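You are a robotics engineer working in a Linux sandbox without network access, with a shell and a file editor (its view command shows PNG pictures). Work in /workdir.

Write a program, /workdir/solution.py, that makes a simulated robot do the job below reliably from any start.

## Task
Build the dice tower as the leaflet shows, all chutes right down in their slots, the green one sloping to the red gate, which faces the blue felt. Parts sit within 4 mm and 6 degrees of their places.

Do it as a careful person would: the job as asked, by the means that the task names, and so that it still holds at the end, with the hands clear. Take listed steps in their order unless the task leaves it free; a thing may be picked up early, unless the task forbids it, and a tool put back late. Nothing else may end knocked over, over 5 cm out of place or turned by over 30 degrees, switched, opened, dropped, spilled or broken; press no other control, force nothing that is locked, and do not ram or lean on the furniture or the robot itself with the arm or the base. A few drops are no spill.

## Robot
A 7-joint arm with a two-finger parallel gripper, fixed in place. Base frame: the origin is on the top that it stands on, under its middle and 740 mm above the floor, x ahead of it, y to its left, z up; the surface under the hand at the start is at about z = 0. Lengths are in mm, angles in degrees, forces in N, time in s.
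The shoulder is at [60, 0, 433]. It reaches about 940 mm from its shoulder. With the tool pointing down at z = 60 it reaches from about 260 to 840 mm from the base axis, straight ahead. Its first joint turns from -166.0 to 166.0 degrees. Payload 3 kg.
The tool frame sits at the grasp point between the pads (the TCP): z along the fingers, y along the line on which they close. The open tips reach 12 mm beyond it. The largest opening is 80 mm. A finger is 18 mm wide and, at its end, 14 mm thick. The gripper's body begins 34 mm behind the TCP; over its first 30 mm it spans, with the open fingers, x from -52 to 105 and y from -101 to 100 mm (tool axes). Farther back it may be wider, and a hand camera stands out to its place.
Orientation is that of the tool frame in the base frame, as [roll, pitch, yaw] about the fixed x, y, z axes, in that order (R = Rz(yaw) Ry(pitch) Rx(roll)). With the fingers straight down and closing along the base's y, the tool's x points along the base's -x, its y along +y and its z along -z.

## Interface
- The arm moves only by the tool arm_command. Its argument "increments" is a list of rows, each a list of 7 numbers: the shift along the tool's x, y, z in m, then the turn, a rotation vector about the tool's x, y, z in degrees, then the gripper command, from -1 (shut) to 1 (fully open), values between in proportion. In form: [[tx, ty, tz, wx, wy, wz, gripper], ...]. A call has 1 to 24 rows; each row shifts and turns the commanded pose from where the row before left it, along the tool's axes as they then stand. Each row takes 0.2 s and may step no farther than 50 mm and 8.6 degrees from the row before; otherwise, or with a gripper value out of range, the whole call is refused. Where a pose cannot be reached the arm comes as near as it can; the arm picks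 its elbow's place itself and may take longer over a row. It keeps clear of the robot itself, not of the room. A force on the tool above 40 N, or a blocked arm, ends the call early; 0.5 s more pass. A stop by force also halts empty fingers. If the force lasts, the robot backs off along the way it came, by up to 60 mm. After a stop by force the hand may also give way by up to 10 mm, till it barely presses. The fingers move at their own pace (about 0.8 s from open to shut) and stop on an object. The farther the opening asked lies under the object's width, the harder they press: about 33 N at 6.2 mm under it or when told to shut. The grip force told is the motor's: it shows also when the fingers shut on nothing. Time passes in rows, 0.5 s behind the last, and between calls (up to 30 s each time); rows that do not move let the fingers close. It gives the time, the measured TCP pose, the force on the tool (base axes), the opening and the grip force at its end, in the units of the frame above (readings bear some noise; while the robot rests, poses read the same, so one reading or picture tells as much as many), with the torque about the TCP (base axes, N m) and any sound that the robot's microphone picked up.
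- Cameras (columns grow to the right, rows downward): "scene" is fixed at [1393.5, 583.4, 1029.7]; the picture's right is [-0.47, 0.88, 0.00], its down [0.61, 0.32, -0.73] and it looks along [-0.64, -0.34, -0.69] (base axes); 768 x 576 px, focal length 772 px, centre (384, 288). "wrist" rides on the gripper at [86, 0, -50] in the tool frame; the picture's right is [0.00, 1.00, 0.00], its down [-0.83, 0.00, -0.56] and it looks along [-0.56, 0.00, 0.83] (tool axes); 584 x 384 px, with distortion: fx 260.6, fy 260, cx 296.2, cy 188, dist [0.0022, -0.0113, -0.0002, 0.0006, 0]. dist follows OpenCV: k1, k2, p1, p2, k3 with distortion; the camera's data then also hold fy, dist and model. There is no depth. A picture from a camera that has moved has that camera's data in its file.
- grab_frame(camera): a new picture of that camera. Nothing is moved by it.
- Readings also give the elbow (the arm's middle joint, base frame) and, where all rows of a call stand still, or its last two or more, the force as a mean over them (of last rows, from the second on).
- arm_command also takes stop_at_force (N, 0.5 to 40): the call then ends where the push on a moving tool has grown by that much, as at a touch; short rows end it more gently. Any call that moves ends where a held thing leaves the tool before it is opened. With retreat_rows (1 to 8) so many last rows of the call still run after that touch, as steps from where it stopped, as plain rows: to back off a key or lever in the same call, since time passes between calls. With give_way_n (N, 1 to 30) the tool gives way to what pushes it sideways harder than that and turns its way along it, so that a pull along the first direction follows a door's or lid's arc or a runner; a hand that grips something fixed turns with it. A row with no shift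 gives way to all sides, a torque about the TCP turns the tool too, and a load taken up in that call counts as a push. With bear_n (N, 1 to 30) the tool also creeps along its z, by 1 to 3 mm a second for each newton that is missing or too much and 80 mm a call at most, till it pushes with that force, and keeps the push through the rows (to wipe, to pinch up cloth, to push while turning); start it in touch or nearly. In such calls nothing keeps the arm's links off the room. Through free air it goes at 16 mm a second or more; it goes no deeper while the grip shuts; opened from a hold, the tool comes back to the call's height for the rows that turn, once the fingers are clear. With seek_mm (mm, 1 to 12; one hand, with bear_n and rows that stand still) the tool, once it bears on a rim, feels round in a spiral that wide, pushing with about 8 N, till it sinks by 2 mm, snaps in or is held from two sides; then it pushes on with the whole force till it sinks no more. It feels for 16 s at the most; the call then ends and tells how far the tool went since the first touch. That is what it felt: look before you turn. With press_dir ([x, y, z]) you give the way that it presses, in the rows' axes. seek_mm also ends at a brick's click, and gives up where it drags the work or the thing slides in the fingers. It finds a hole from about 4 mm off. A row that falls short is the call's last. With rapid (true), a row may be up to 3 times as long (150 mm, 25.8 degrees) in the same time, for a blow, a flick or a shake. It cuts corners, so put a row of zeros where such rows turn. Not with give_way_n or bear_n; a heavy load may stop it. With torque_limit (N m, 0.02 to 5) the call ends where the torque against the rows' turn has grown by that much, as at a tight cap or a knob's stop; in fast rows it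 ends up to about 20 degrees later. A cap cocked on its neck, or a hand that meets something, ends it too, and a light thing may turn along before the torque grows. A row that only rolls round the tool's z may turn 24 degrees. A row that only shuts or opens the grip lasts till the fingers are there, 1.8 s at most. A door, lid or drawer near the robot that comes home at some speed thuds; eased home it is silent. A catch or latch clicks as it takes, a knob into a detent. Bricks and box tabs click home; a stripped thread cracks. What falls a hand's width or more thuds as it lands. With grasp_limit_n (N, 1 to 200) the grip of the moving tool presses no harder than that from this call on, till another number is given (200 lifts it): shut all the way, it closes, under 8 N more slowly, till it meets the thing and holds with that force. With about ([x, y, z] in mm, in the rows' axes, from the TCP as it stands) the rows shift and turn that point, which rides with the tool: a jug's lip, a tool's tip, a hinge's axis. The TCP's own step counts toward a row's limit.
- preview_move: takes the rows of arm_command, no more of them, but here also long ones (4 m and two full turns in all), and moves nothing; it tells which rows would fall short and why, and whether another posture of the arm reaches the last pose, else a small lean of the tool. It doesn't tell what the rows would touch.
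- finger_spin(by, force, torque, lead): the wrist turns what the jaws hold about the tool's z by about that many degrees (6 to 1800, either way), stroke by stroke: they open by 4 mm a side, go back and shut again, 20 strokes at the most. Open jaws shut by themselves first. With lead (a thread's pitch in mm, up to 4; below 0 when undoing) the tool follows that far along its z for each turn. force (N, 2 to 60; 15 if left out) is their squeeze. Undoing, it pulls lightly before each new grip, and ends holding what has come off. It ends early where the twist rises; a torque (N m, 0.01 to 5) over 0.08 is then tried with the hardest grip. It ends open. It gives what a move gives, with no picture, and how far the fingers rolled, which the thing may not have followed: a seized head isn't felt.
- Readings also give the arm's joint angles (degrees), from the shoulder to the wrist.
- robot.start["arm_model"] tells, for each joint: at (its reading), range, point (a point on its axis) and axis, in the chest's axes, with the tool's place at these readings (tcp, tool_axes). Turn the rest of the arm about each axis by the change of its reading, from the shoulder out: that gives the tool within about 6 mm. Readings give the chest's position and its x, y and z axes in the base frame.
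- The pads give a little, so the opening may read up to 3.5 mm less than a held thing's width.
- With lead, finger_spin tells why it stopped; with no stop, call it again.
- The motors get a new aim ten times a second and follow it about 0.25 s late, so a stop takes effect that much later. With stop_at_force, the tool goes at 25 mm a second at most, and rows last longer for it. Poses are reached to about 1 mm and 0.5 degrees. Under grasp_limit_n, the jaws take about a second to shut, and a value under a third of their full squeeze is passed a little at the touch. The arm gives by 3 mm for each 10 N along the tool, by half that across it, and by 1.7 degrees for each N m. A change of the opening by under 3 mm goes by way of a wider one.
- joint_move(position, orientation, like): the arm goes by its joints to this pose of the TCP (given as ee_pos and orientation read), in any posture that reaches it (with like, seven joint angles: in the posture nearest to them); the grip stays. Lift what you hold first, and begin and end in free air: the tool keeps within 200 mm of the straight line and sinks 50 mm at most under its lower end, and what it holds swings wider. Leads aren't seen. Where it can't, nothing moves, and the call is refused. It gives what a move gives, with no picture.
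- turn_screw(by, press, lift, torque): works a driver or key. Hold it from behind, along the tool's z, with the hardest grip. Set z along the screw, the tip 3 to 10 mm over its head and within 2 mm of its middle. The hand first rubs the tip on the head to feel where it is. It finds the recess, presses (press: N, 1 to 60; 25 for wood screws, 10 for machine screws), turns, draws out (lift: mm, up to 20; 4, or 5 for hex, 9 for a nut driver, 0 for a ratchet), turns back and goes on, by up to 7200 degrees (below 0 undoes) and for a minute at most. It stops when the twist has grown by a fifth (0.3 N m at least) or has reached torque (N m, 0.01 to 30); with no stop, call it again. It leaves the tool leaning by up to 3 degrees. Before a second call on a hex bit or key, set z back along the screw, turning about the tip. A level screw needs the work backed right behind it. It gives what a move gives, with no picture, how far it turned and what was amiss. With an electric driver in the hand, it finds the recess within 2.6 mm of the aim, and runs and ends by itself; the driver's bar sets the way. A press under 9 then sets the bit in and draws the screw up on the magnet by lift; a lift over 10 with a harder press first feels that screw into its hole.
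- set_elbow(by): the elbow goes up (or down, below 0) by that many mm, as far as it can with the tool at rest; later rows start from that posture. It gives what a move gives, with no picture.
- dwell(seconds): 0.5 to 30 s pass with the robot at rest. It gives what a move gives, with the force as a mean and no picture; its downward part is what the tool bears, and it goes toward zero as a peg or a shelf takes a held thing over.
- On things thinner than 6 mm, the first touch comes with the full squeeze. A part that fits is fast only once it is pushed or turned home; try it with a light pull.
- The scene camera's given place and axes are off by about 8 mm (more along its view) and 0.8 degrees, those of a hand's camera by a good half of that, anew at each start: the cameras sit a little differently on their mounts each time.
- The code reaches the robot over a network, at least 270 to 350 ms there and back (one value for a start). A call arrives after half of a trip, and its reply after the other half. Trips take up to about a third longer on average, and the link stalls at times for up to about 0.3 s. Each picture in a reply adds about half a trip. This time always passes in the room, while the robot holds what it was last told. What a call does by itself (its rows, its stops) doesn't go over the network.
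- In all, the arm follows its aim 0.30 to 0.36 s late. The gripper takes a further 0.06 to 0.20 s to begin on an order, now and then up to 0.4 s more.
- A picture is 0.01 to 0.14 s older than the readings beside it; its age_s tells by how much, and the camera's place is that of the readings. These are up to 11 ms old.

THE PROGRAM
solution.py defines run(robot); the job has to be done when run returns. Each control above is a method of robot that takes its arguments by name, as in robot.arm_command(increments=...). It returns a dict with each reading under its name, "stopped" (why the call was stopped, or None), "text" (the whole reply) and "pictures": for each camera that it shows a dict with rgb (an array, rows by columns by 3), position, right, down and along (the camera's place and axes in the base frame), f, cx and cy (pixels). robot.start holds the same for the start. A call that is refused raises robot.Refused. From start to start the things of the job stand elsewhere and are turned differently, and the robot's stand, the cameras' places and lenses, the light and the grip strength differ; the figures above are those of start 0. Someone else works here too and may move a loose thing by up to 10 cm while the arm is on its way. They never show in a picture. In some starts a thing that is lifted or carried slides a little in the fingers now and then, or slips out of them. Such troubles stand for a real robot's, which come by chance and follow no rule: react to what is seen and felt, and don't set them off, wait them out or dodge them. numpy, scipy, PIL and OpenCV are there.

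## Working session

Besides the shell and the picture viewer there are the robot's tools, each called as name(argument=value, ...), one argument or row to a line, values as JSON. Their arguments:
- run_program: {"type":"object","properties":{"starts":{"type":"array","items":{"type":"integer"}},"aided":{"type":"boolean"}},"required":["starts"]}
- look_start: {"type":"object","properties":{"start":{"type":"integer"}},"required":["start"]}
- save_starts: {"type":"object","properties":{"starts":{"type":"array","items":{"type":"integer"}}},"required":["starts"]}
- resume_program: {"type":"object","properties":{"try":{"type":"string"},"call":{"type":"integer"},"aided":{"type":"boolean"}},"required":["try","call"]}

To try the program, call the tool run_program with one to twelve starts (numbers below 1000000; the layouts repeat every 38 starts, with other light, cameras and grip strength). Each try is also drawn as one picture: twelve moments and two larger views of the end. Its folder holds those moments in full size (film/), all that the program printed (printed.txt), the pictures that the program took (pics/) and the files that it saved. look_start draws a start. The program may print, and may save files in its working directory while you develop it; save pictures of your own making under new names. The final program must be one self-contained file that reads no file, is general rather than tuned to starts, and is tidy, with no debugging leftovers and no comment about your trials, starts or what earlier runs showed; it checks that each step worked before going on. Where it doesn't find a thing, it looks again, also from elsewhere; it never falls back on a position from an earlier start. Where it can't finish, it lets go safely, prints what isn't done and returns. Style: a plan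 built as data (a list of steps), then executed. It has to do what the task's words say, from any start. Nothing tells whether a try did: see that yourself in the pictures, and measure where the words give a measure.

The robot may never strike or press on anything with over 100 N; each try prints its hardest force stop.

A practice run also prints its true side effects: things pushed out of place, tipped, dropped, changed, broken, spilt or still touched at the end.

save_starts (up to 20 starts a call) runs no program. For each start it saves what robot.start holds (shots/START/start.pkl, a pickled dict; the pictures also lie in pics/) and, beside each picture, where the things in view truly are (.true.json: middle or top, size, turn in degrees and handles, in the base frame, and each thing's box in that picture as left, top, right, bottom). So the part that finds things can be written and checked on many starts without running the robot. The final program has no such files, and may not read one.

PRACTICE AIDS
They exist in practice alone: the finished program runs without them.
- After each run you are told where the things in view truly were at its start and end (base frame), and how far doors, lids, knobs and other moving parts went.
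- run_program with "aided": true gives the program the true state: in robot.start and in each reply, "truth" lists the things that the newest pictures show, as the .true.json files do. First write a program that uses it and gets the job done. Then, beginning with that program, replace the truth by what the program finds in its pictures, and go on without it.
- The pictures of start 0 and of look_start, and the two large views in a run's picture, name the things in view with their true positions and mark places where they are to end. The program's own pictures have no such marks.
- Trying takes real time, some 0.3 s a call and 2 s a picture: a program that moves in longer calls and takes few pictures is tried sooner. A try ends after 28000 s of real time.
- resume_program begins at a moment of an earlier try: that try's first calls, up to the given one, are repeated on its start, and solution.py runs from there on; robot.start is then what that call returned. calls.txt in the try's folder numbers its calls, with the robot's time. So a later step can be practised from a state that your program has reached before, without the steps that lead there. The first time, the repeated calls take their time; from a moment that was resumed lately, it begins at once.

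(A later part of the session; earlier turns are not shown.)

run_program(
  starts=[120,121,122,123,124,125,126,127,128,129,130,131],
  aided=true,
)

```text
start 120: the program ran to its end; ended at 1149 s after 482 calls; force stops 0; side effects: none; picture: runs/033_start120/film.png
truly, at the start (base frame, mm): tower base middle [403.0, 378.0, 14.0], turned -97.0 degrees; long chute middle [663.0, 323.0, 42.0], turned 154.0 degrees; short chute middle [693.0, 386.0, 29.0], turned 154.0 degrees; short chute middle [723.0, 449.0, 29.0], turned 154.0 degrees; slotted side wall middle [822.0, 402.0, 95.0], turned 154.0 degrees; slotted side wall middle [792.0, 339.0, 95.0], turned -26.0 degrees; blue end wall middle [148.0, 411.0, 95.0], turned -172.0 degrees; red gate wall middle [139.0, 480.0, 95.0], turned -172.0 degrees; tower crown middle [46.0, 364.0, 23.0], turned -172.0 degrees; tower wall tray middle [93.0, 409.0, 13.0], turned -172.0 degrees
truly, at the end (base frame, mm): tower base middle [469.0, 362.0, 14.0], turned -83.0 degrees; long chute middle [463.0, 418.0, 58.0], turned -173.0 degrees; short chute middle [465.0, 406.0, 114.0], turned 7.0 degrees; short chute middle [461.0, 428.0, 155.0], turned -173.0 degrees; slotted side wall middle [494.0, 421.0, 96.0], turned -83.0 degrees; slotted side wall middle [432.0, 413.0, 96.0], turned -83.0 degrees; blue end wall middle [459.0, 447.0, 96.0], turned -173.0 degrees; red gate wall middle [466.0, 386.0, 96.0], turned -173.0 degrees; tower crown middle [463.0, 417.0, 188.0], turned -173.0 degrees; tower chute tray middle [745.0, 369.0, 13.0], turned 154.0 degrees; dice tower leaflet middle [390.0, 65.0, 133.0], turned 178.0 degrees; tower wall tray middle [93.0, 409.0, 13.0], turned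 -172.0 degrees
Trying to set the base to hand: the base has moved.
Trying to stand the first side wall: test drop.
Trying to put on the crown: test drop.
The dice tower is built.

start 121: the program ran to its end; ended at 1485 s after 576 calls; force stops 0; side effects: none; picture: runs/033_start121/film.png
truly, at the start (base frame, mm): tower base middle [252.0, -450.0, 14.0], turned 85.0 degrees; long chute middle [250.0, -720.0, 42.0], turned 103.0 degrees; short chute middle [319.0, -704.0, 29.0], turned 103.0 degrees; short chute middle [387.0, -689.0, 29.0], turned 103.0 degrees; slotted side wall middle [411.0, -796.0, 95.0], turned 103.0 degrees; slotted side wall middle [343.0, -812.0, 95.0], turned -77.0 degrees; blue end wall middle [323.0, -212.0, 95.0], turned 93.0 degrees; red gate wall middle [393.0, -208.0, 95.0], turned 93.0 degrees; tower crown middle [334.0, -89.0, 23.0], turned 13.0 degrees; dice tower leaflet middle [5.0, -486.0, 133.0], turned 83.0 degrees
truly, at the end (base frame, mm): tower base middle [252.0, -450.0, 14.0], turned 72.0 degrees; long chute middle [235.0, -503.0, 58.0], turned 162.0 degrees; short chute middle [238.0, -492.0, 114.0], turned 162.0 degrees; short chute middle [232.0, -512.0, 155.0], turned 162.0 degrees; slotted side wall middle [205.0, -492.0, 96.0], turned 72.0 degrees; slotted side wall middle [264.0, -512.0, 96.0], turned 72.0 degrees; blue end wall middle [225.0, -531.0, 96.0], turned -18.0 degrees; red gate wall middle [244.0, -473.0, 96.0], turned -18.0 degrees; tower crown middle [234.0, -502.0, 188.0], turned -18.0 degrees; dice tower leaflet middle [4.0, -485.0, 133.0], turned 83.0 degrees; tower chute tray middle [334.0, -757.0, 13.0], turned 103.0 degrees; tower wall tray middle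 [325.0, -156.0, 13.0], turned 93.0 degrees
Trying to stand the second side wall: test drop.
Trying to slide in the green chute: test drop.
Trying to slide in the green chute: the fingers met something at the green chute.
Trying to slide in the green chute: the green chute has moved.
The dice tower is built.

start 122: the program ran to its end; ended at 1287 s after 493 calls; force stops 0; side effects: none; picture: runs/033_start122/film.png
truly, at the start (base frame, mm): tower base middle [518.0, 337.0, 14.0], turned -71.0 degrees; long chute middle [751.0, 239.0, 42.0], turned -167.0 degrees; short chute middle [736.0, 307.0, 29.0], turned -167.0 degrees; short chute middle [720.0, 375.0, 29.0], turned -167.0 degrees; slotted side wall middle [827.0, 400.0, 95.0], turned -167.0 degrees; slotted side wall middle [843.0, 332.0, 95.0], turned 13.0 degrees; blue end wall middle [213.0, 360.0, 95.0], turned -167.0 degrees; red gate wall middle [198.0, 428.0, 95.0], turned -167.0 degrees; tower crown middle [96.0, 359.0, 23.0], turned -155.0 degrees; dice tower leaflet middle [454.0, 33.0, 133.0], turned -179.0 degrees
truly, at the end (base frame, mm): tower base middle [518.0, 337.0, 14.0], turned -71.0 degrees; long chute middle [500.0, 391.0, 58.0], turned -161.0 degrees; short chute middle [522.0, 303.0, 11.0], turned 176.0 degrees; short chute middle [504.0, 380.0, 114.0], turned 19.0 degrees; slotted side wall middle [530.0, 400.0, 96.0], turned -71.0 degrees; slotted side wall middle [472.0, 380.0, 96.0], turned -71.0 degrees; blue end wall middle [213.0, 360.0, 95.0], turned -167.0 degrees; red gate wall middle [198.0, 428.0, 95.0], turned -167.0 degrees; tower crown middle [96.0, 359.0, 23.0], turned -155.0 degrees; tower chute tray middle [788.0, 325.0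, 13.0], turned -167.0 degrees
Trying to stand the first side wall: the first side wall is gone from its place.
Trying to stand the first side wall: the arm was stopped (the held thing left the tool; the commanded pose is now the measured one).
Trying to slide in the middle chute: test drop.
Trying to slide in the top chute: the second yellow chute has moved.
Trying to slide in the top chute: cannot find the chute tray.
Trying to slide in the top chute: cannot find the chute tray.
Trying to slide in the top chute: cannot find the chute tray.
Trying to slide in the top chute: cannot find the chute tray.
Trying to slide in the top chute: cannot find the chute tray.
Trying to slide in the top chute: cannot find the chute tray.
Not done: slide in the top chute, stand the red gate wall, stand the blue wall, put on the crown.

start 123: the program ran to its end; ended at 1462 s after 545 calls; force stops 0; side effects: none; picture: runs/033_start123/film.png
truly, at the start (base frame, mm): tower base middle [588.0, 192.0, 14.0], turned -77.0 degrees; long chute middle [330.0, 83.0, 42.0], turned 40.0 degrees; short chute middle [375.0, 30.0, 29.0], turned 40.0 degrees; short chute middle [420.0, -23.0, 29.0], turned 40.0 degrees; slotted side wall middle [336.0, -95.0, 95.0], turned 40.0 degrees; slotted side wall middle [291.0, -41.0, 95.0], turned -140.0 degrees; blue end wall middle [701.0, 389.0, 95.0], turned 47.0 degrees; red gate wall middle [752.0, 342.0, 95.0], turned 47.0 degrees; tower crown middle [670.0, 459.0, 23.0], turned 151.0 degrees; dice tower leaflet middle [323.0, 430.0, 133.0], turned 37.0 degrees
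truly, at the end (base frame, mm): tower base middle [588.0, 192.0, 14.0], turned -77.0 degrees; long chute middle [576.0, 247.0, 58.0], turned 13.0 degrees; short chute middle [578.0, 235.0, 114.0], turned 13.0 degrees; short chute middle [573.0, 256.0, 155.0], turned 13.0 degrees; slotted side wall middle [606.0, 253.0, 96.0], turned -77.0 degrees; slotted side wall middle [546.0, 239.0, 96.0], turned -77.0 degrees; blue end wall middle [488.0, 368.0, 3.0], turned -37.0 degrees; red gate wall middle [583.0, 216.0, 96.0], turned 13.0 degrees; tower crown middle [670.0, 459.0, 23.0], turned 151.0 degrees; dice tower leaflet middle [320.0, 434.0, 133.0], turned 38.0 degrees; tower wall tray middle [742.0, 426.0, 13.0], turned 47.0 degrees; tower chute tray middle [335.0, -9.0, 13.0], turned 41.0 degrees
Trying to slide in the top chute: the arm was stopped (stopped in row 6: the held thing left the tool; the commanded pose is now the measured one).
Trying to slide in the top chute: the arm was stopped (stopped in row 6: the held thing left the tool; the commanded pose is now the measured one).
Trying to slide in the top chute: test drop.
Trying to slide in the top chute: the arm was stopped (stopped in row 14: the held thing left the tool; the commanded pose is now the measured one).
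Trying to stand the blue wall: test drop.
Trying to stand the blue wall: the fingers met something at the blue wall.
Trying to stand the blue wall: the fingers met something at the blue wall.
Trying to stand the blue wall: the fingers met something at the blue wall.
Trying to stand the blue wall: the fingers met something at the blue wall.
Trying to stand the blue wall: the fingers met something at the blue wall.
Trying to stand the blue wall: the fingers met something at the blue wall.
Not done: stand the blue wall, put on the crown.

start 124: the program ran to its end; ended at 1016 s after 406 calls; force stops 0; side effects: tower side0 on the floor; picture: runs/033_start124/film.png
truly, at the start (base frame, mm): tower base middle [503.0, 157.0, 14.0], turned -89.0 degrees; long chute middle [329.0, -29.0, 42.0], turned 43.0 degrees; short chute middle [376.0, -80.0, 29.0], turned 43.0 degrees; short chute middle [424.0, -132.0, 29.0], turned 43.0 degrees; slotted side wall middle [343.0, -206.0, 95.0], turned 43.0 degrees; slotted side wall middle [296.0, -155.0, 95.0], turned -137.0 degrees; blue end wall middle [706.0, 323.0, 95.0], turned 50.0 degrees; red gate wall middle [760.0, 278.0, 95.0], turned 50.0 degrees; tower crown middle [663.0, 384.0, 23.0], turned 63.0 degrees; tower chute tray middle [339.0, -121.0, 13.0], turned 43.0 degrees
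truly, at the end (base frame, mm): tower base middle [503.0, 157.0, 14.0], turned -89.0 degrees; long chute middle [329.0, -29.0, 42.0], turned 43.0 degrees; short chute middle [377.0, -80.0, 29.0], turned 43.0 degrees; short chute middle [424.0, -132.0, 29.0], turned 43.0 degrees; slotted side wall middle [784.0, -623.0, -737.0], turned -28.0 degrees; slotted side wall middle [296.0, -155.0, 95.0], turned -137.0 degrees; blue end wall middle [706.0, 323.0, 95.0], turned 50.0 degrees; red gate wall middle [760.0, 278.0, 95.0], turned 50.0 degrees; tower crown middle [663.0, 384.0, 23.0], turned 63.0 degrees; tower chute tray middle [340.0, -121.0, 13.0], turned 43.0 degrees; dice tower leaflet middle [309.0, 374.0, 133.0], turned 29.0 degrees
Trying to stand the first side wall: test drop.
Trying to stand the first side wall: cannot find the first side wall.
Trying to stand the first side wall: cannot find the first side wall.
Trying to stand the first side wall: cannot find the first side wall.
Trying to stand the first side wall: there is no grip on the first side wall as it lies.
Trying to stand the first side wall: there is no grip on the first side wall as it lies.
Trying to stand the first side wall: the arm fell short.
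Trying to stand down: the arm fell short.
Trying to stand down: the arm fell short.
Trying to stand down: the arm fell short.
Trying to stand down: the arm fell short.
Trying to stand down: the arm fell short.
Trying to stand down: the arm fell short.
Trying to stand down: the arm fell short.
Not done: stand the first side wall, stand the second side wall, keep the base to hand, slide in the green chute, slide in the middle chute, slide in the top chute, stand the red gate wall, stand the blue wall, put on the crown.

start 125: the program ran to its end; ended at 1034 s after 308 calls; force stops 1, the hardest at 40 N; side effects: none; picture: runs/033_start125/film.png
truly, at the start (base frame, mm): tower base middle [434.0, -340.0, 14.0], turned -129.0 degrees; long chute middle [184.0, -293.0, 42.0], turned 11.0 degrees; short chute middle [197.0, -362.0, 29.0], turned 11.0 degrees; short chute middle [211.0, -430.0, 29.0], turned 11.0 degrees; slotted side wall middle [103.0, -451.0, 95.0], turned 11.0 degrees; slotted side wall middle [89.0, -383.0, 95.0], turned -169.0 degrees; blue end wall middle [755.0, -359.0, 95.0], turned -7.0 degrees; red gate wall middle [746.0, -428.0, 95.0], turned -7.0 degrees; tower crown middle [612.0, -481.0, 15.0], turned 177.0 degrees; dice tower leaflet middle [503.0, -70.0, 133.0], turned -9.0 degrees
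truly, at the end (base frame, mm): tower base middle [434.0, -340.0, 14.0], turned -142.0 degrees; long chute middle [478.0, -305.0, 58.0], turned 128.0 degrees; short chute middle [469.0, -313.0, 114.0], turned -52.0 degrees; short chute middle [428.0, -199.0, 3.0], turned 91.0 degrees; slotted side wall middle [496.0, -330.0, 96.0], turned -142.0 degrees; slotted side wall middle [459.0, -282.0, 96.0], turned -142.0 degrees; blue end wall middle [755.0, -359.0, 95.0], turned -7.0 degrees; red gate wall middle [746.0, -428.0, 95.0], turned -7.0 degrees; tower crown middle [612.0, -481.0, 15.0], turned 177.0 degrees; dice tower leaflet middle [503.0, -70.0, 133.0], turned -9.0 degrees; tower chute tray middle [145.0, -379.0, 13.0], turned 11.0 degrees; tower wall tray middle [809.0, -370.0, 13.0], turned -7.0 degrees
Trying to slide in the top chute: test drop.
Trying to slide in the top chute: no free way for the arm.
Trying to slide in the top chute: no free way for the arm.
Trying to slide in the top chute: no free way for the arm.
Trying to slide in the top chute: no free way for the arm.
Trying to slide in the top chute: no free way for the arm.
Trying to slide in the top chute: no free way for the arm.
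Not done: slide in the top chute, stand the red gate wall, stand the blue wall, put on the crown.

start 126: the program ran to its end; ended at 1475 s after 579 calls; force stops 0; side effects: none; picture: runs/033_start126/film.png
truly, at the start (base frame, mm): tower base middle [446.0, 357.0, 14.0], turned 11.0 degrees; long chute middle [757.0, 238.0, 42.0], turned -155.0 degrees; short chute middle [727.0, 302.0, 29.0], turned -155.0 degrees; short chute middle [698.0, 365.0, 29.0], turned -155.0 degrees; slotted side wall middle [798.0, 411.0, 95.0], turned -155.0 degrees; slotted side wall middle [827.0, 348.0, 95.0], turned 25.0 degrees; blue end wall middle [186.0, 317.0, 95.0], turned -172.0 degrees; red gate wall middle [177.0, 386.0, 95.0], turned -172.0 degrees; tower crown middle [74.0, 334.0, 23.0], turned -149.0 degrees; tower wall tray middle [131.0, 314.0, 13.0], turned -172.0 degrees; dice tower leaflet middle [460.0, 20.0, 133.0], turned 174.0 degrees
truly, at the end (base frame, mm): tower base middle [446.0, 357.0, 14.0], turned -29.0 degrees; long chute middle [757.0, 238.0, 42.0], turned -155.0 degrees; short chute middle [727.0, 302.0, 29.0], turned -155.0 degrees; short chute middle [698.0, 365.0, 29.0], turned -155.0 degrees; slotted side wall middle [414.0, 412.0, 96.0], turned -29.0 degrees; slotted side wall middle [411.0, 381.0, 111.0], turned -29.0 degrees; blue end wall middle [186.0, 317.0, 95.0], turned -172.0 degrees; red gate wall middle [177.0, 386.0, 95.0], turned -172.0 degrees; tower crown middle [74.0, 334.0, 23.0], turned -149.0 degrees; tower chute tray middle [775.0, 329.0, 13.0], turned -155.0 degrees; dice tower leaflet middle [460.0, 20.0, 133.0], turned 174.0 degrees
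Trying to stand the second side wall: test drop.
Trying to stand the second side wall: cannot find the second side wall.
Trying to stand the second side wall: cannot find the second side wall.
Trying to stand the second side wall: cannot find the second side wall.
Trying to stand the second side wall: cannot find the second side wall.
Trying to stand the second side wall: cannot find the second side wall.
Trying to stand the second side wall: cannot find the second side wall.
Not done: stand the second side wall, keep the base to hand, slide in the green chute, slide in the middle chute, slide in the top chute, stand the red gate wall, stand the blue wall, put on the crown.

start 127: the program ran to its end; ended at 1016 s after 396 calls; force stops 1, the hardest at 48 N; side effects: tower chute1 on the floor; picture: runs/033_start127/film.png
truly, at the start (base frame, mm): tower base middle [439.0, 334.0, 14.0], turned 63.0 degrees; long chute middle [737.0, 238.0, 42.0], turned -173.0 degrees; short chute middle [728.0, 308.0, 29.0], turned -173.0 degrees; short chute middle [719.0, 377.0, 29.0], turned -173.0 degrees; slotted side wall middle [828.0, 391.0, 95.0], turned -173.0 degrees; slotted side wall middle [837.0, 322.0, 95.0], turned 7.0 degrees; blue end wall middle [201.0, 332.0, 95.0], turned 175.0 degrees; red gate wall middle [207.0, 402.0, 95.0], turned 175.0 degrees; tower crown middle [89.0, 366.0, 23.0], turned -173.0 degrees; dice tower leaflet middle [453.0, 23.0, 133.0], turned 173.0 degrees; tower chute tray middle [782.0, 320.0, 13.0], turned -173.0 degrees; tower wall tray middle [147.0, 341.0, 13.0], turned 175.0 degrees
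truly, at the end (base frame, mm): tower base middle [585.0, 310.0, 23.0], turned 52.0 degrees; long chute middle [548.0, 263.0, 61.0], turned 142.0 degrees; short chute middle [553.0, 268.0, 119.0], turned 142.0 degrees; short chute middle [455.0, 786.0, -737.0], turned 1.0 degrees; slotted side wall middle [522.0, 280.0, 99.0], turned 52.0 degrees; slotted side wall middle [571.0, 242.0, 99.0], turned 52.0 degrees; blue end wall middle [201.0, 332.0, 95.0], turned 175.0 degrees; red gate wall middle [207.0, 402.0, 95.0], turned 175.0 degrees; tower crown middle [89.0, 366.0, 23.0], turned -173.0 degrees; tower chute tray middle [782.0, 320.0, 13.0], turned -173.0 degrees; dice tower leaflet middle [453.0, 23.0, 133.0], turned 173.0 degrees
Trying to slide in the top chute: test drop.
Trying to slide in the top chute: the second yellow chute has moved.
Trying to slide in the top chute: there is no grip on the second yellow chute as it lies.
Trying to slide in the top chute: the second yellow chute has moved.
Trying to slide in the top chute: the arm fell short.
Trying to slide in the top chute: the second yellow chute does not stand ready.
Trying to slide in the top chute: the arm was stopped (the force on the tool passed its limit at 48 N (the readings are from after the stop); the commanded pose is now the measured one).
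Not done: slide in the top chute, stand the red gate wall, stand the blue wall, put on the crown.

start 128: the program ran to its end; ended at 1019 s after 453 calls; force stops 1, the hardest at 40 N; side effects: none; picture: runs/033_start128/film.png
truly, at the start (base frame, mm): tower base middle [443.0, 380.0, 14.0], turned 122.0 degrees; long chute middle [741.0, 243.0, 42.0], turned -171.0 degrees; short chute middle [730.0, 312.0, 29.0], turned -171.0 degrees; short chute middle [719.0, 381.0, 29.0], turned -171.0 degrees; slotted side wall middle [827.0, 399.0, 95.0], turned -171.0 degrees; slotted side wall middle [839.0, 330.0, 95.0], turned 9.0 degrees; blue end wall middle [208.0, 333.0, 95.0], turned -173.0 degrees; red gate wall middle [200.0, 402.0, 95.0], turned -173.0 degrees; tower crown middle [106.0, 316.0, 23.0], turned -152.0 degrees; dice tower leaflet middle [468.0, 7.0, 133.0], turned 165.0 degrees
truly, at the end (base frame, mm): tower base middle [443.0, 380.0, 14.0], turned 122.0 degrees; long chute middle [473.0, 333.0, 58.0], turned -148.0 degrees; short chute middle [466.0, 343.0, 114.0], turned -148.0 degrees; short chute middle [479.0, 325.0, 155.0], turned -148.0 degrees; slotted side wall middle [446.0, 317.0, 96.0], turned 122.0 degrees; slotted side wall middle [498.0, 350.0, 96.0], turned 122.0 degrees; blue end wall middle [488.0, 308.0, 96.0], turned -148.0 degrees; red gate wall middle [456.0, 360.0, 96.0], turned -148.0 degrees; tower crown middle [472.0, 335.0, 188.0], turned -148.0 degrees; dice tower leaflet middle [468.0, 7.0, 133.0], turned 165.0 degrees; tower chute tray middle [784.0, 325.0, 13.0], turned -171.0 degrees; tower wall tray middle [153.0, 331.0, 13.0], turned -173.0 degrees
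Trying to slide in the green chute: test drop.
Trying to put on the crown: test drop.
The dice tower is built.

start 129: the program ran to its end; ended at 878 s after 313 calls; force stops 0; side effects: none; picture: runs/033_start129/film.png
truly, at the start (base frame, mm): tower base middle [557.0, 173.0, 14.0], turned -86.0 degrees; long chute middle [303.0, 17.0, 42.0], turned 41.0 degrees; short chute middle [349.0, -35.0, 29.0], turned 41.0 degrees; short chute middle [395.0, -88.0, 29.0], turned 41.0 degrees; slotted side wall middle [312.0, -160.0, 95.0], turned 41.0 degrees; slotted side wall middle [266.0, -108.0, 95.0], turned -139.0 degrees; blue end wall middle [700.0, 338.0, 95.0], turned 55.0 degrees; red gate wall middle [757.0, 298.0, 95.0], turned 55.0 degrees; tower crown middle [798.0, 396.0, 23.0], turned 14.0 degrees; tower chute tray middle [311.0, -75.0, 13.0], turned 41.0 degrees
truly, at the end (base frame, mm): tower base middle [556.0, 174.0, 14.0], turned -86.0 degrees; long chute middle [553.0, 230.0, 58.0], turned 3.0 degrees; short chute middle [553.0, 218.0, 114.0], turned 3.0 degrees; short chute middle [553.0, 240.0, 155.0], turned -177.0 degrees; slotted side wall middle [584.0, 231.0, 96.0], turned -86.0 degrees; slotted side wall middle [522.0, 227.0, 96.0], turned -87.0 degrees; blue end wall middle [591.0, 457.0, 13.0], turned 49.0 degrees; red gate wall middle [555.0, 198.0, 96.0], turned 3.0 degrees; tower crown middle [798.0, 396.0, 23.0], turned 14.0 degrees; tower wall tray middle [735.0, 380.0, 13.0], turned 55.0 degrees; dice tower leaflet middle [288.0, 374.0, 133.0], turned 41.0 degrees
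Trying to stand the second side wall: the arm fell short.
Trying to stand the blue wall: test drop.
Trying to stand the blue wall: there is nowhere to put the blue wall.
Trying to stand the blue wall: there is nowhere to put the blue wall.
Trying to stand the blue wall: there is nowhere to put the blue wall.
Trying to stand the blue wall: there is nowhere to put the blue wall.
Trying to stand the blue wall: there is nowhere to put the blue wall.
Trying to stand the blue wall: there is nowhere to put the blue wall.
Not done: stand the blue wall, put on the crown.

start 130: the program ran to its end; ended at 1180 s after 490 calls; force stops 0; side effects: none; picture: runs/033_start130/film.png
truly, at the start (base frame, mm): tower base middle [445.0, 299.0, 14.0], turned 84.0 degrees; long chute middle [313.0, 127.0, 42.0], turned 38.0 degrees; short chute middle [356.0, 71.0, 29.0], turned 38.0 degrees; short chute middle [399.0, 16.0, 29.0], turned 38.0 degrees; slotted side wall middle [312.0, -51.0, 95.0], turned 38.0 degrees; slotted side wall middle [269.0, 4.0, 95.0], turned -142.0 degrees; blue end wall middle [688.0, 439.0, 95.0], turned 39.0 degrees; red gate wall middle [732.0, 385.0, 95.0], turned 39.0 degrees; tower crown middle [643.0, 233.0, 15.0], turned -44.0 degrees; dice tower leaflet middle [276.0, 472.0, 133.0], turned 42.0 degrees; tower chute tray middle [316.0, 34.0, 13.0], turned 38.0 degrees
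truly, at the end (base frame, mm): tower base middle [446.0, 299.0, 14.0], turned 84.0 degrees; long chute middle [439.0, 244.0, 58.0], turned -6.0 degrees; short chute middle [441.0, 255.0, 114.0], turned -6.0 degrees; short chute middle [440.0, 234.0, 155.0], turned -6.0 degrees; slotted side wall middle [409.0, 248.0, 96.0], turned 84.0 degrees; slotted side wall middle [471.0, 242.0, 96.0], turned 84.0 degrees; blue end wall middle [436.0, 214.0, 96.0], turned -6.0 degrees; red gate wall middle [443.0, 275.0, 96.0], turned -6.0 degrees; tower crown middle [440.0, 245.0, 188.0], turned -6.0 degrees; dice tower leaflet middle [276.0, 472.0, 133.0], turned 42.0 degrees; tower chute tray middle [313.0, 38.0, 13.0], turned 39.0 degrees; tower wall tray middle [733.0, 470.0, 13.0], turned 39.0 degrees
Trying to stand the first side wall: the arm fell short.
Trying to slide in the green chute: test drop.
Trying to slide in the top chute: test drop.
The dice tower is built.

start 131: the program ran to its end; ended at 1659 s after 651 calls; force stops 0; side effects: none; picture: runs/033_start131/film.png
truly, at the start (base frame, mm): tower base middle [547.0, 115.0, 14.0], turned 83.0 degrees; long chute middle [304.0, 29.0, 42.0], turned 43.0 degrees; short chute middle [352.0, -22.0, 29.0], turned 43.0 degrees; short chute middle [400.0, -73.0, 29.0], turned 43.0 degrees; slotted side wall middle [320.0, -148.0, 95.0], turned 43.0 degrees; slotted side wall middle [272.0, -98.0, 95.0], turned -137.0 degrees; blue end wall middle [749.0, 315.0, 95.0], turned 63.0 degrees; red gate wall middle [812.0, 283.0, 95.0], turned 63.0 degrees; tower crown middle [778.0, 436.0, 23.0], turned -97.0 degrees; tower chute tray middle [315.0, -63.0, 13.0], turned 43.0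 degrees
truly, at the end (base frame, mm): tower base middle [547.0, 115.0, 14.0], turned 83.0 degrees; long chute middle [540.0, 60.0, 58.0], turned 173.0 degrees; short chute middle [541.0, 72.0, 114.0], turned -7.0 degrees; short chute middle [540.0, 50.0, 155.0], turned -7.0 degrees; slotted side wall middle [510.0, 65.0, 96.0], turned 83.0 degrees; slotted side wall middle [571.0, 57.0, 96.0], turned 83.0 degrees; blue end wall middle [537.0, 30.0, 96.0], turned -7.0 degrees; red gate wall middle [544.0, 91.0, 96.0], turned -7.0 degrees; tower crown middle [541.0, 61.0, 188.0], turned 173.0 degrees; tower chute tray middle [313.0, -61.0, 13.0], turned 44.0 degrees; dice tower leaflet middle [316.0, 332.0, 133.0], turned 51.0 degrees
Trying to slide in the green chute: the arm was stopped (the held thing left the tool; the commanded pose is now the measured one).
Trying to slide in the green chute: the arm was stopped (stopped in row 6: the held thing left the tool; the commanded pose is now the measured one).
Trying to slide in the middle chute: test drop.
Trying to slide in the middle chute: the fingers met something at the first yellow chute.
Trying to slide in the middle chute: the fingers met something at the first yellow chute.
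Trying to slide in the middle chute: the fingers met something at the first yellow chute.
Trying to slide in the middle chute: the fingers met something at the first yellow chute.
Trying to stand the red gate wall: test drop.
The dice tower is built.
```

```bash
cd /workdir && python3 rep2.py 033
```

```text
120 (L6) 
   other [37] TROUBLE Trouble('the base has moved') 
   [71] step 3 TESTDROP first side wall s0.88 s0.93 I0.75 [741.86 488.7 34.66] [ 0.09 0.93 -0.34] DRAG s0.93 I0.77 [632.19 548.23 2.6 ] [-0. 1. 0.01] - - G56.00/0.33 c55.10 LYING s0.97 I0.81 [339.65 392.83 2.11] [-0. 1. 0.01] G56.00/0.30 c55.10 RACK G5/0.60 c4.70 DONE 
   [416] step 11 TESTDROP crown [246.66 409.34 s0.90 s0.81 I0.63 [233.66 401.11 25.41] [ 0.27 -0.01 0.96] - G11/0.50 c10.90 UP G11/0.54 c11.50 
   => The dice tower is built.
121 (L7) 
   [94] step 4 TESTDROP second side wall s0.66 s0.97 I0.78 [ 437.44 -714.78 34.93] [-0.15 0.93 -0.33] - - G56.00/0.33 c54.90 LYING s0.94 I0.84 [ 375.25 -489.27 3.12] [0.02 1. 0.01] G56.00/0.25 c54.80 RACK G5/0.44 c4.50 DONE 
   [218] step 6 TESTDROP green chute [ s0.97 s1.00 I0.77 [ 132.79 -587.37 2.55] [-0.01 -1. -0. ] - - G74.00/0.30 [245]!the fingers met something at the green chute') s1.00 I0.77 [ 132.83 -587.47 2.66] [-0.02 -1. 0. ] - - G68.90/0.34 c67.00 LYING s1.00 I0.82 [ 377.62 -489.56 1.98] [ 0.01 1. -0. ] G74.00/0.17 [301]!the green chute has moved') s1.00 I0.88 [ 324.01 -573.23 1.61] [ 0. 1. -0.01] - - G68.90/0.47 c66.80 LYING s0.99 I0.84 [ 377.17 -534.77 1.53] [ 0.02 1. -0.02] G74.00/-0.00 touch c73.00 RACK G5/0.50 c4.50 DONE 
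   => The dice tower is built.
122 (L8) 
   other [123] TROUBLE Trouble('the first side wall is gone from its place') 
   [155] step 3 joint_move the held thing [155]!the arm was stopped (the held thing left the tool; s0.95 s0.98 I0.76 [420.8 277.89 1.97] [0.02 1. 0.01] G56.00/0.21 touch c54.90 RACK G5/0.55 c4.80 DONE 
   [327] step 7 TESTDROP first yellow chute s0.63 s0.74 I0.82 [720.08 375.08 29.51] [ 0. -0.06 1. ] G74.00/0.62 c74.60 RACK G5/0.40 c4.60 DONE 
   other [412] TROUBLE Trouble('the second yellow chute has moved') 
   other [426] TROUBLE Trouble('cannot find the chute tray') 
   other [439] TROUBLE Trouble('cannot find the chute tray') 
   other [452] TROUBLE Trouble('cannot find the chute tray') 
   other [465] TROUBLE Trouble('cannot find the chute tray') 
   other [478] TROUBLE Trouble('cannot find the chute tray') 
   other [491] TROUBLE Trouble('cannot find the chute tray') 
   => Not done: slide in the top chute, stand the red gate wall, s
123 (L9) 
   [182] step 8 arm_command stopped in row [182]!the arm was stopped (stopped in row 6: the held th s0.81 s0.80 I0.77 [420.54 -21.8 28.68] [-0. -0.01 1. ] G5/0.46 G5/0.46 c4.40 
   [214] step 8 arm_command stopped in row [214]!the arm was stopped (stopped in row 6: the held th s0.85 s0.80 I0.76 [419.49 -21.97 28.51] [ 0. -0.01 1. ] G5/0.28 G5/0.28 c4.50 
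   [251] step 8 TESTDROP second yellow chute s0.96 s0.97 I0.74 [386.73 220.51 2.31] [ 0. 1. -0.01] G74.00/-0.19 touch c72.60 RACK 
   [287] step 8 arm_command stopped in row [287]!the arm was stopped (stopped in row 14: the held t s0.85 s0.81 I0.77 [419.38 -21.29 28.75] [0. 0. 1.] G5/0.28 G5/0.28 c4.60 DONE 
   [395] step 10 TESTDROP blue wall [561.63 s0.95 s0.99 I0.78 [559.32 438.01 14.19] [-0.36 0.93 -0.01] DRAG s0.99 I0.86 [487.38 367.62 2.75] [-0. -1. -0.] - - G66.00/0.41 [437]!the fingers met something at the blue wall') s0.99 I0.86 [487.28 367.79 2.67] [0. 1. 0.] - - G66.00/0.40 [458]!the fingers met something at the blue wall') s0.99 I0.85 [487.68 368.22 2.42] [-0. -1. -0.] - - G66.00/0.35 [479]!the fingers met something at the blue wall') s0.99 I0.85 [487.15 368.01 2.82] [ 0.01 1. -0. ] - - G66.00/0.36 [500]!the fingers met something at the blue wall') s0.99 I0.86 [487.41 367.67 2.53] [-0. -1. -0.] - - G66.00/0.20 [521]!the fingers met something at the blue wall') s0.99 I0.86 [487.8 368.35 2.14] [ 0. 1. -0.] - - G66.00/0.19 [542]!the fingers met something at the blue wall') 
   => Not done: stand the blue wall, put on the crown.
124 (L10) 
   [53] step 3 TESTDROP first side wall s0.65 s0.59 s0.61 s0.60 I0.25 [651.52 201.27 92.47] [-0.76 -0.48 -0.43] s0.71 s0.68 s0.70 s0.62 I0.34 [214.84 209.71 94.07] [ 0.01 0.03 -1. ] [114]!cannot find the first side wall') s0.64 s0.61 I0.50 [716.46 259.17 11.41] [ 0.02 1. -0.01] s0.62 s0.64 I0.35 [799.83 175.39 48.83] [-0.11 0.96 0.25] s0.73 s0.64 s0.71 s0.70 I0.45 [209.75 211.64 92.3 ] [-0.19 -0.11 0.98] [174]!cannot find the first side wall') s0.67 s0.59 s0.63 s0.61 I0.52 [651.23 319. 11.01] [ 0.04 -1. 0.05] s0.68 s0.64 s0.74 s0.67 I0.41 [205.59 202.15 84.4 ] [ 0.36 -0.1 -0.93] [236]!cannot find the first side wall') s0.63 s0.60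 I0.71 [645.54 318.81 4.43] [ 0.03 1. -0.02] [255]!there is no grip on the first side wall as it lies s0.62 I0.47 [646.53 393.2 6.63] [-0.01 0.99 -0.12] s0.63 s0.60 I0.36 [ 412.42 -335.08 61.73] [-0.58 -0.66 -0.48] s0.63 s0.59 s0.73 s0.68 s0.71 s0.62 I0.60 [226.07 248.19 10.17] [-0.13 -0.99 -0. ] [327]!there is no grip on the first side wall as it lies s0.60 s0.63 s0.61 I0.24 [ 511.21 -232.23 57.25] [ 0.05 -0.82 -0.57] s0.64 s0.68 I0.39 [843.43 307.78 75.15] [-0.68 0.67 -0.3 ] s0.74 [384]!the arm fell short') 
   => Not done: stand the first side wall, stand the second side w
125 (L11) 
   [195] step 8 TESTDROP second yellow chute s0.95 s0.89 I0.77 [ 434.37 -198.83 2.35] [ 0.02 1. -0.01] DRAG s0.99 I0.76 [ 427.38 -199.61 2.71] [ 0. -1. -0.] DRAG [231]!no free way for the arm') s0.90 I0.76 [ 427.74 -200.01 2.43] [ 0.01 1. -0. ] DRAG [246]!no free way for the arm') s0.90 I0.78 [ 427.77 -199.99 2.28] [0.02 1. 0.01] DRAG [261]!no free way for the arm') s0.90 I0.78 [ 427.82 -200.01 2.54] [0.02 1. 0.01] DRAG [276]!no free way for the arm') s0.90 I0.78 [ 427.75 -200.1 2.24] [-0.02 -1. 0.01] DRAG [291]!no free way for the arm') s0.91 I0.79 [ 427.71 -200.06 2.28] [-0.02 -1. 0.01] DRAG [306]!no free way for the arm') 
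   => Not done: slide in the top chute, stand the red gate wall, s
126 (L12) 
   [100] step 4 TESTDROP second side wall s0.62 s0.59 s0.62 s0.60 I0.26 [689.11 285.93 12.98] [-0.11 0.99 -0.03] s0.62 s0.61 I0.34 [711.89 244.59 17.59] [-0.1 0.99 0.01] s0.60 s0.58 s0.64 s0.61 I0.37 [702.17 254.05 16.85] [-0.01 -1. -0.06] [181]!cannot find the second side wall') s0.62 s0.61 I0.42 [703.9 253.83 10.28] [ 0.01 1. -0.02] s0.62 s0.61 I0.41 [702.81 254.19 14.01] [ 0. -1. 0.03] s0.62 s0.62 I0.42 [702.61 253.44 14.76] [ 0. -1. -0.04] s0.62 s0.62 I0.33 [ 33.51 435.71 52.36] [ 0.91 0.38 -0.17] s0.63 s0.61 I0.33 [706.57 255.37 15.1 ] [ 0.02 1. -0.05] [259]!cannot find the second side wall') s0.64 s0.59 s0.63 s0.60 I0.40 [702.45 253.95 15.8 ] [ 0.02 1. -0.05] s0.63 s0.60 s0.62 s0.61 I0.46 [150.46 420.34 11.34] [ 0.01 -1. -0.01] s0.62 s0.60 I0.40 [688.2 284.75 15.05] [-0.03 1. 0.02] [337]!cannot find the second side wall') s0.64 s0.60 I0.41 [689.35 284.61 12.04] [-0.01 -1. -0.05] s0.61 s0.61 I0.38 [702.47 253.91 15.71] [ 0.01 -1. 0.05] s0.62 s0.61 I0.36 [706.15 246.54 13.24] [ 0.06 1. -0.05] s0.62 s0.62 I0.48 [150.87 415.64 12.29] [-0.01 1. -0. ] s0.63 s0.60 I0.45 [702.88 254.18 14.14] [-0. 1. 0.03] [415]!cannot find the second side wall') s0.62 s0.59 s0.62 s0.61 I0.47 [702.79 254.16 13.57] [-0. 1. -0.02] s0.62 s0.60 I0.46 [702.87 254.33 13.71] [ 0. -1. -0.02] s0.61 s0.60 s0.64 s0.60 I0.42 [700.46 257.52 15.51] [ 0.02 -1. -0.01] [494]!cannot find the second side wall') s0.62 s0.62 I0.30 [ 76.51 344.64 61.31] [-0.8 0.08 0.59] s0.62 s0.60 s0.62 s0.60 I0.37 [698.23 261.41 20.08] [-0.34 -0.94 -0.02] s0.61 s0.62 I0.49 [150.83 415.88 11.23] [-0.01 -1. -0.01] s0.63 s0.61 I0.34 [690.21 283.14 10.02] [-0.22 0.97 0.07] [577]!cannot find the second side wall') 
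   => Not done: stand the second side wall, keep the base to hand,
127 (L13) 
   [196] step 8 TESTDROP second yellow chute s0.66 s0.64 I0.66 [474.67 333.39 70.63] [-0.91 -0.41 -0.04] - - G41.90/0.35 [220]!the second yellow chute has moved') s0.62 I0.56 [444.69 308.07 25.11] [-0.52 -0.84 0.15] [232]!there is no grip on the second yellow chute as it  s0.59 s0.64 s0.64 I0.71 [488.54 330.69 62.27] [0.94 0.12 0.32] G5/0.31 [267]!the second yellow chute has moved') s0.57 s0.62 s0.62 I0.64 [406.44 406.77 30.08] [-0.13 -0.29 0.95] G5/0.52 c5.50 RACK [321]!the arm fell short') RACK [339]!the second yellow chute does not stand ready') s0.81 I0.59 [690.29 87.18 49.96] [-0.08 0.13 -0.99] - - - - DRAG s0.58 s0.71 s0.66 I0.46 [613.25 241.06 76.15] [ 0.99 -0.12 0.11] s0.75 [394]!the arm was stopped (the force on the tool passed  
   => Not done: slide in the top chute, stand the red gate wall, s
128 (L14) 
   [116] step 6 TESTDROP green chute [611.67 s1.00 s1.00 I0.76 [585.82 278.94 2.53] [ 0. 1. -0.01] - - G68.90/0.47 c66.70 LYING s1.00 I0.77 [560.53 237.23 2.87] [-0. -1. 0.] G74.00/0.27 c72.60 RACK G5/0.52 c4.30 DONE 
   [386] step 11 TESTDROP crown [247.9 382.66 s0.90 s0.79 I0.68 [294.1 350.41 25.42] [0.04 0.24 0.97] - G11/0.46 c11.00 UP G11/0.59 c10.90 
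   => The dice tower is built.
129 (L15) 
   other [84] TROUBLE Trouble('the arm fell short') 
   [267] step 10 TESTDROP blue wall [641.07 s0.98 s0.99 I0.75 [593.13 456.75 13.19] [-0.05 -0.99 -0.11] G66.00/-0.19 touch c65.30 [298]!there is nowhere to put the blue wall') [299]!there is nowhere to put the blue wall') [300]!there is nowhere to put the blue wall') [301]!there is nowhere to put the blue wall') [302]!there is nowhere to put the blue wall') [303]!there is nowhere to put the blue wall') [304]!there is nowhere to put the blue wall') 
   => Not done: stand the blue wall, put on the crown.
130 (L16) 
   other [63] TROUBLE Trouble('the arm fell short') 
   [129] step 6 TESTDROP green chute [392.8 s1.00 s1.00 I0.77 [447.14 121.14 9.81] [ 0.13 -0.99 -0.11] G74.00/0.16 c73.30 RACK G5/0.40 c4.70 DONE 
   [277] step 8 TESTDROP second yellow chute s0.82 s0.98 I0.77 [432.74 148.26 1.37] [-0.03 -1. 0.01] - - G41.90/0.33 touch c39.80 LYING s0.97 I0.82 [376.86 49.01 21.98] [-0. 1. -0.] G74.00/0.25 touch c73.00 RACK G5/0.38 c4.50 DONE 
   => The dice tower is built.
131 (L17) 
   [119] step 6 joint_move the held thing [119]!the arm was stopped (the held thing left the tool; s1.00 s1.00 I0.79 [468.68 101.08 17.55] [ 0. -0.88 -0.48] - - G74.00/0.31 c72.90 LYING s1.00 I0.73 [ 299.14 -122.47 28.25] [ 0.01 1. -0.01] G74.00/-0.17 touch c72.80 RACK G5/0.34 c4.50 
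   [215] step 6 arm_command stopped in row [215]!the arm was stopped (stopped in row 6: the held th s0.86 s0.79 I0.71 [302.61 30. 42.4 ] [ 0. -0. 1.] G5/0.13 G5/0.12 c4.20 DONE 
   [290] step 7 TESTDROP first yellow chute s0.95 s0.97 I0.78 [272.74 93.66 11.91] [-0.02 -0.88 0.47] G74.00/0.40 [314]!the fingers met something at the first yellow chut s0.98 I0.79 [272.8 93.64 12.36] [-0.02 -0.88 0.48] G74.00/0.37 [335]!the fingers met something at the first yellow chut s0.98 I0.77 [272.79 93.51 12.26] [-0.02 -0.88 0.47] G74.00/0.31 [356]!the fingers met something at the first yellow chut s0.97 I0.77 [272.76 93.77 11.82] [0.02 0.88 0.47] G74.00/0.40 [375]!the fingers met something at the first yellow chut s0.98 I0.76 [272.74 93.88 11.94] [-0.02 -0.88 0.47] G74.00/0.28 touch c73.10 RACK G5/0.40 c4.40 DONE 
   [509] step 9 TESTDROP red wall [771.96 s0.66 s0.80 I0.81 [720.36 162.83 35.94] [-1. -0. -0.03] G5/0.34 c4.80 RACK G5/0.27 c4.30 DONE 
   => The dice tower is built.
```

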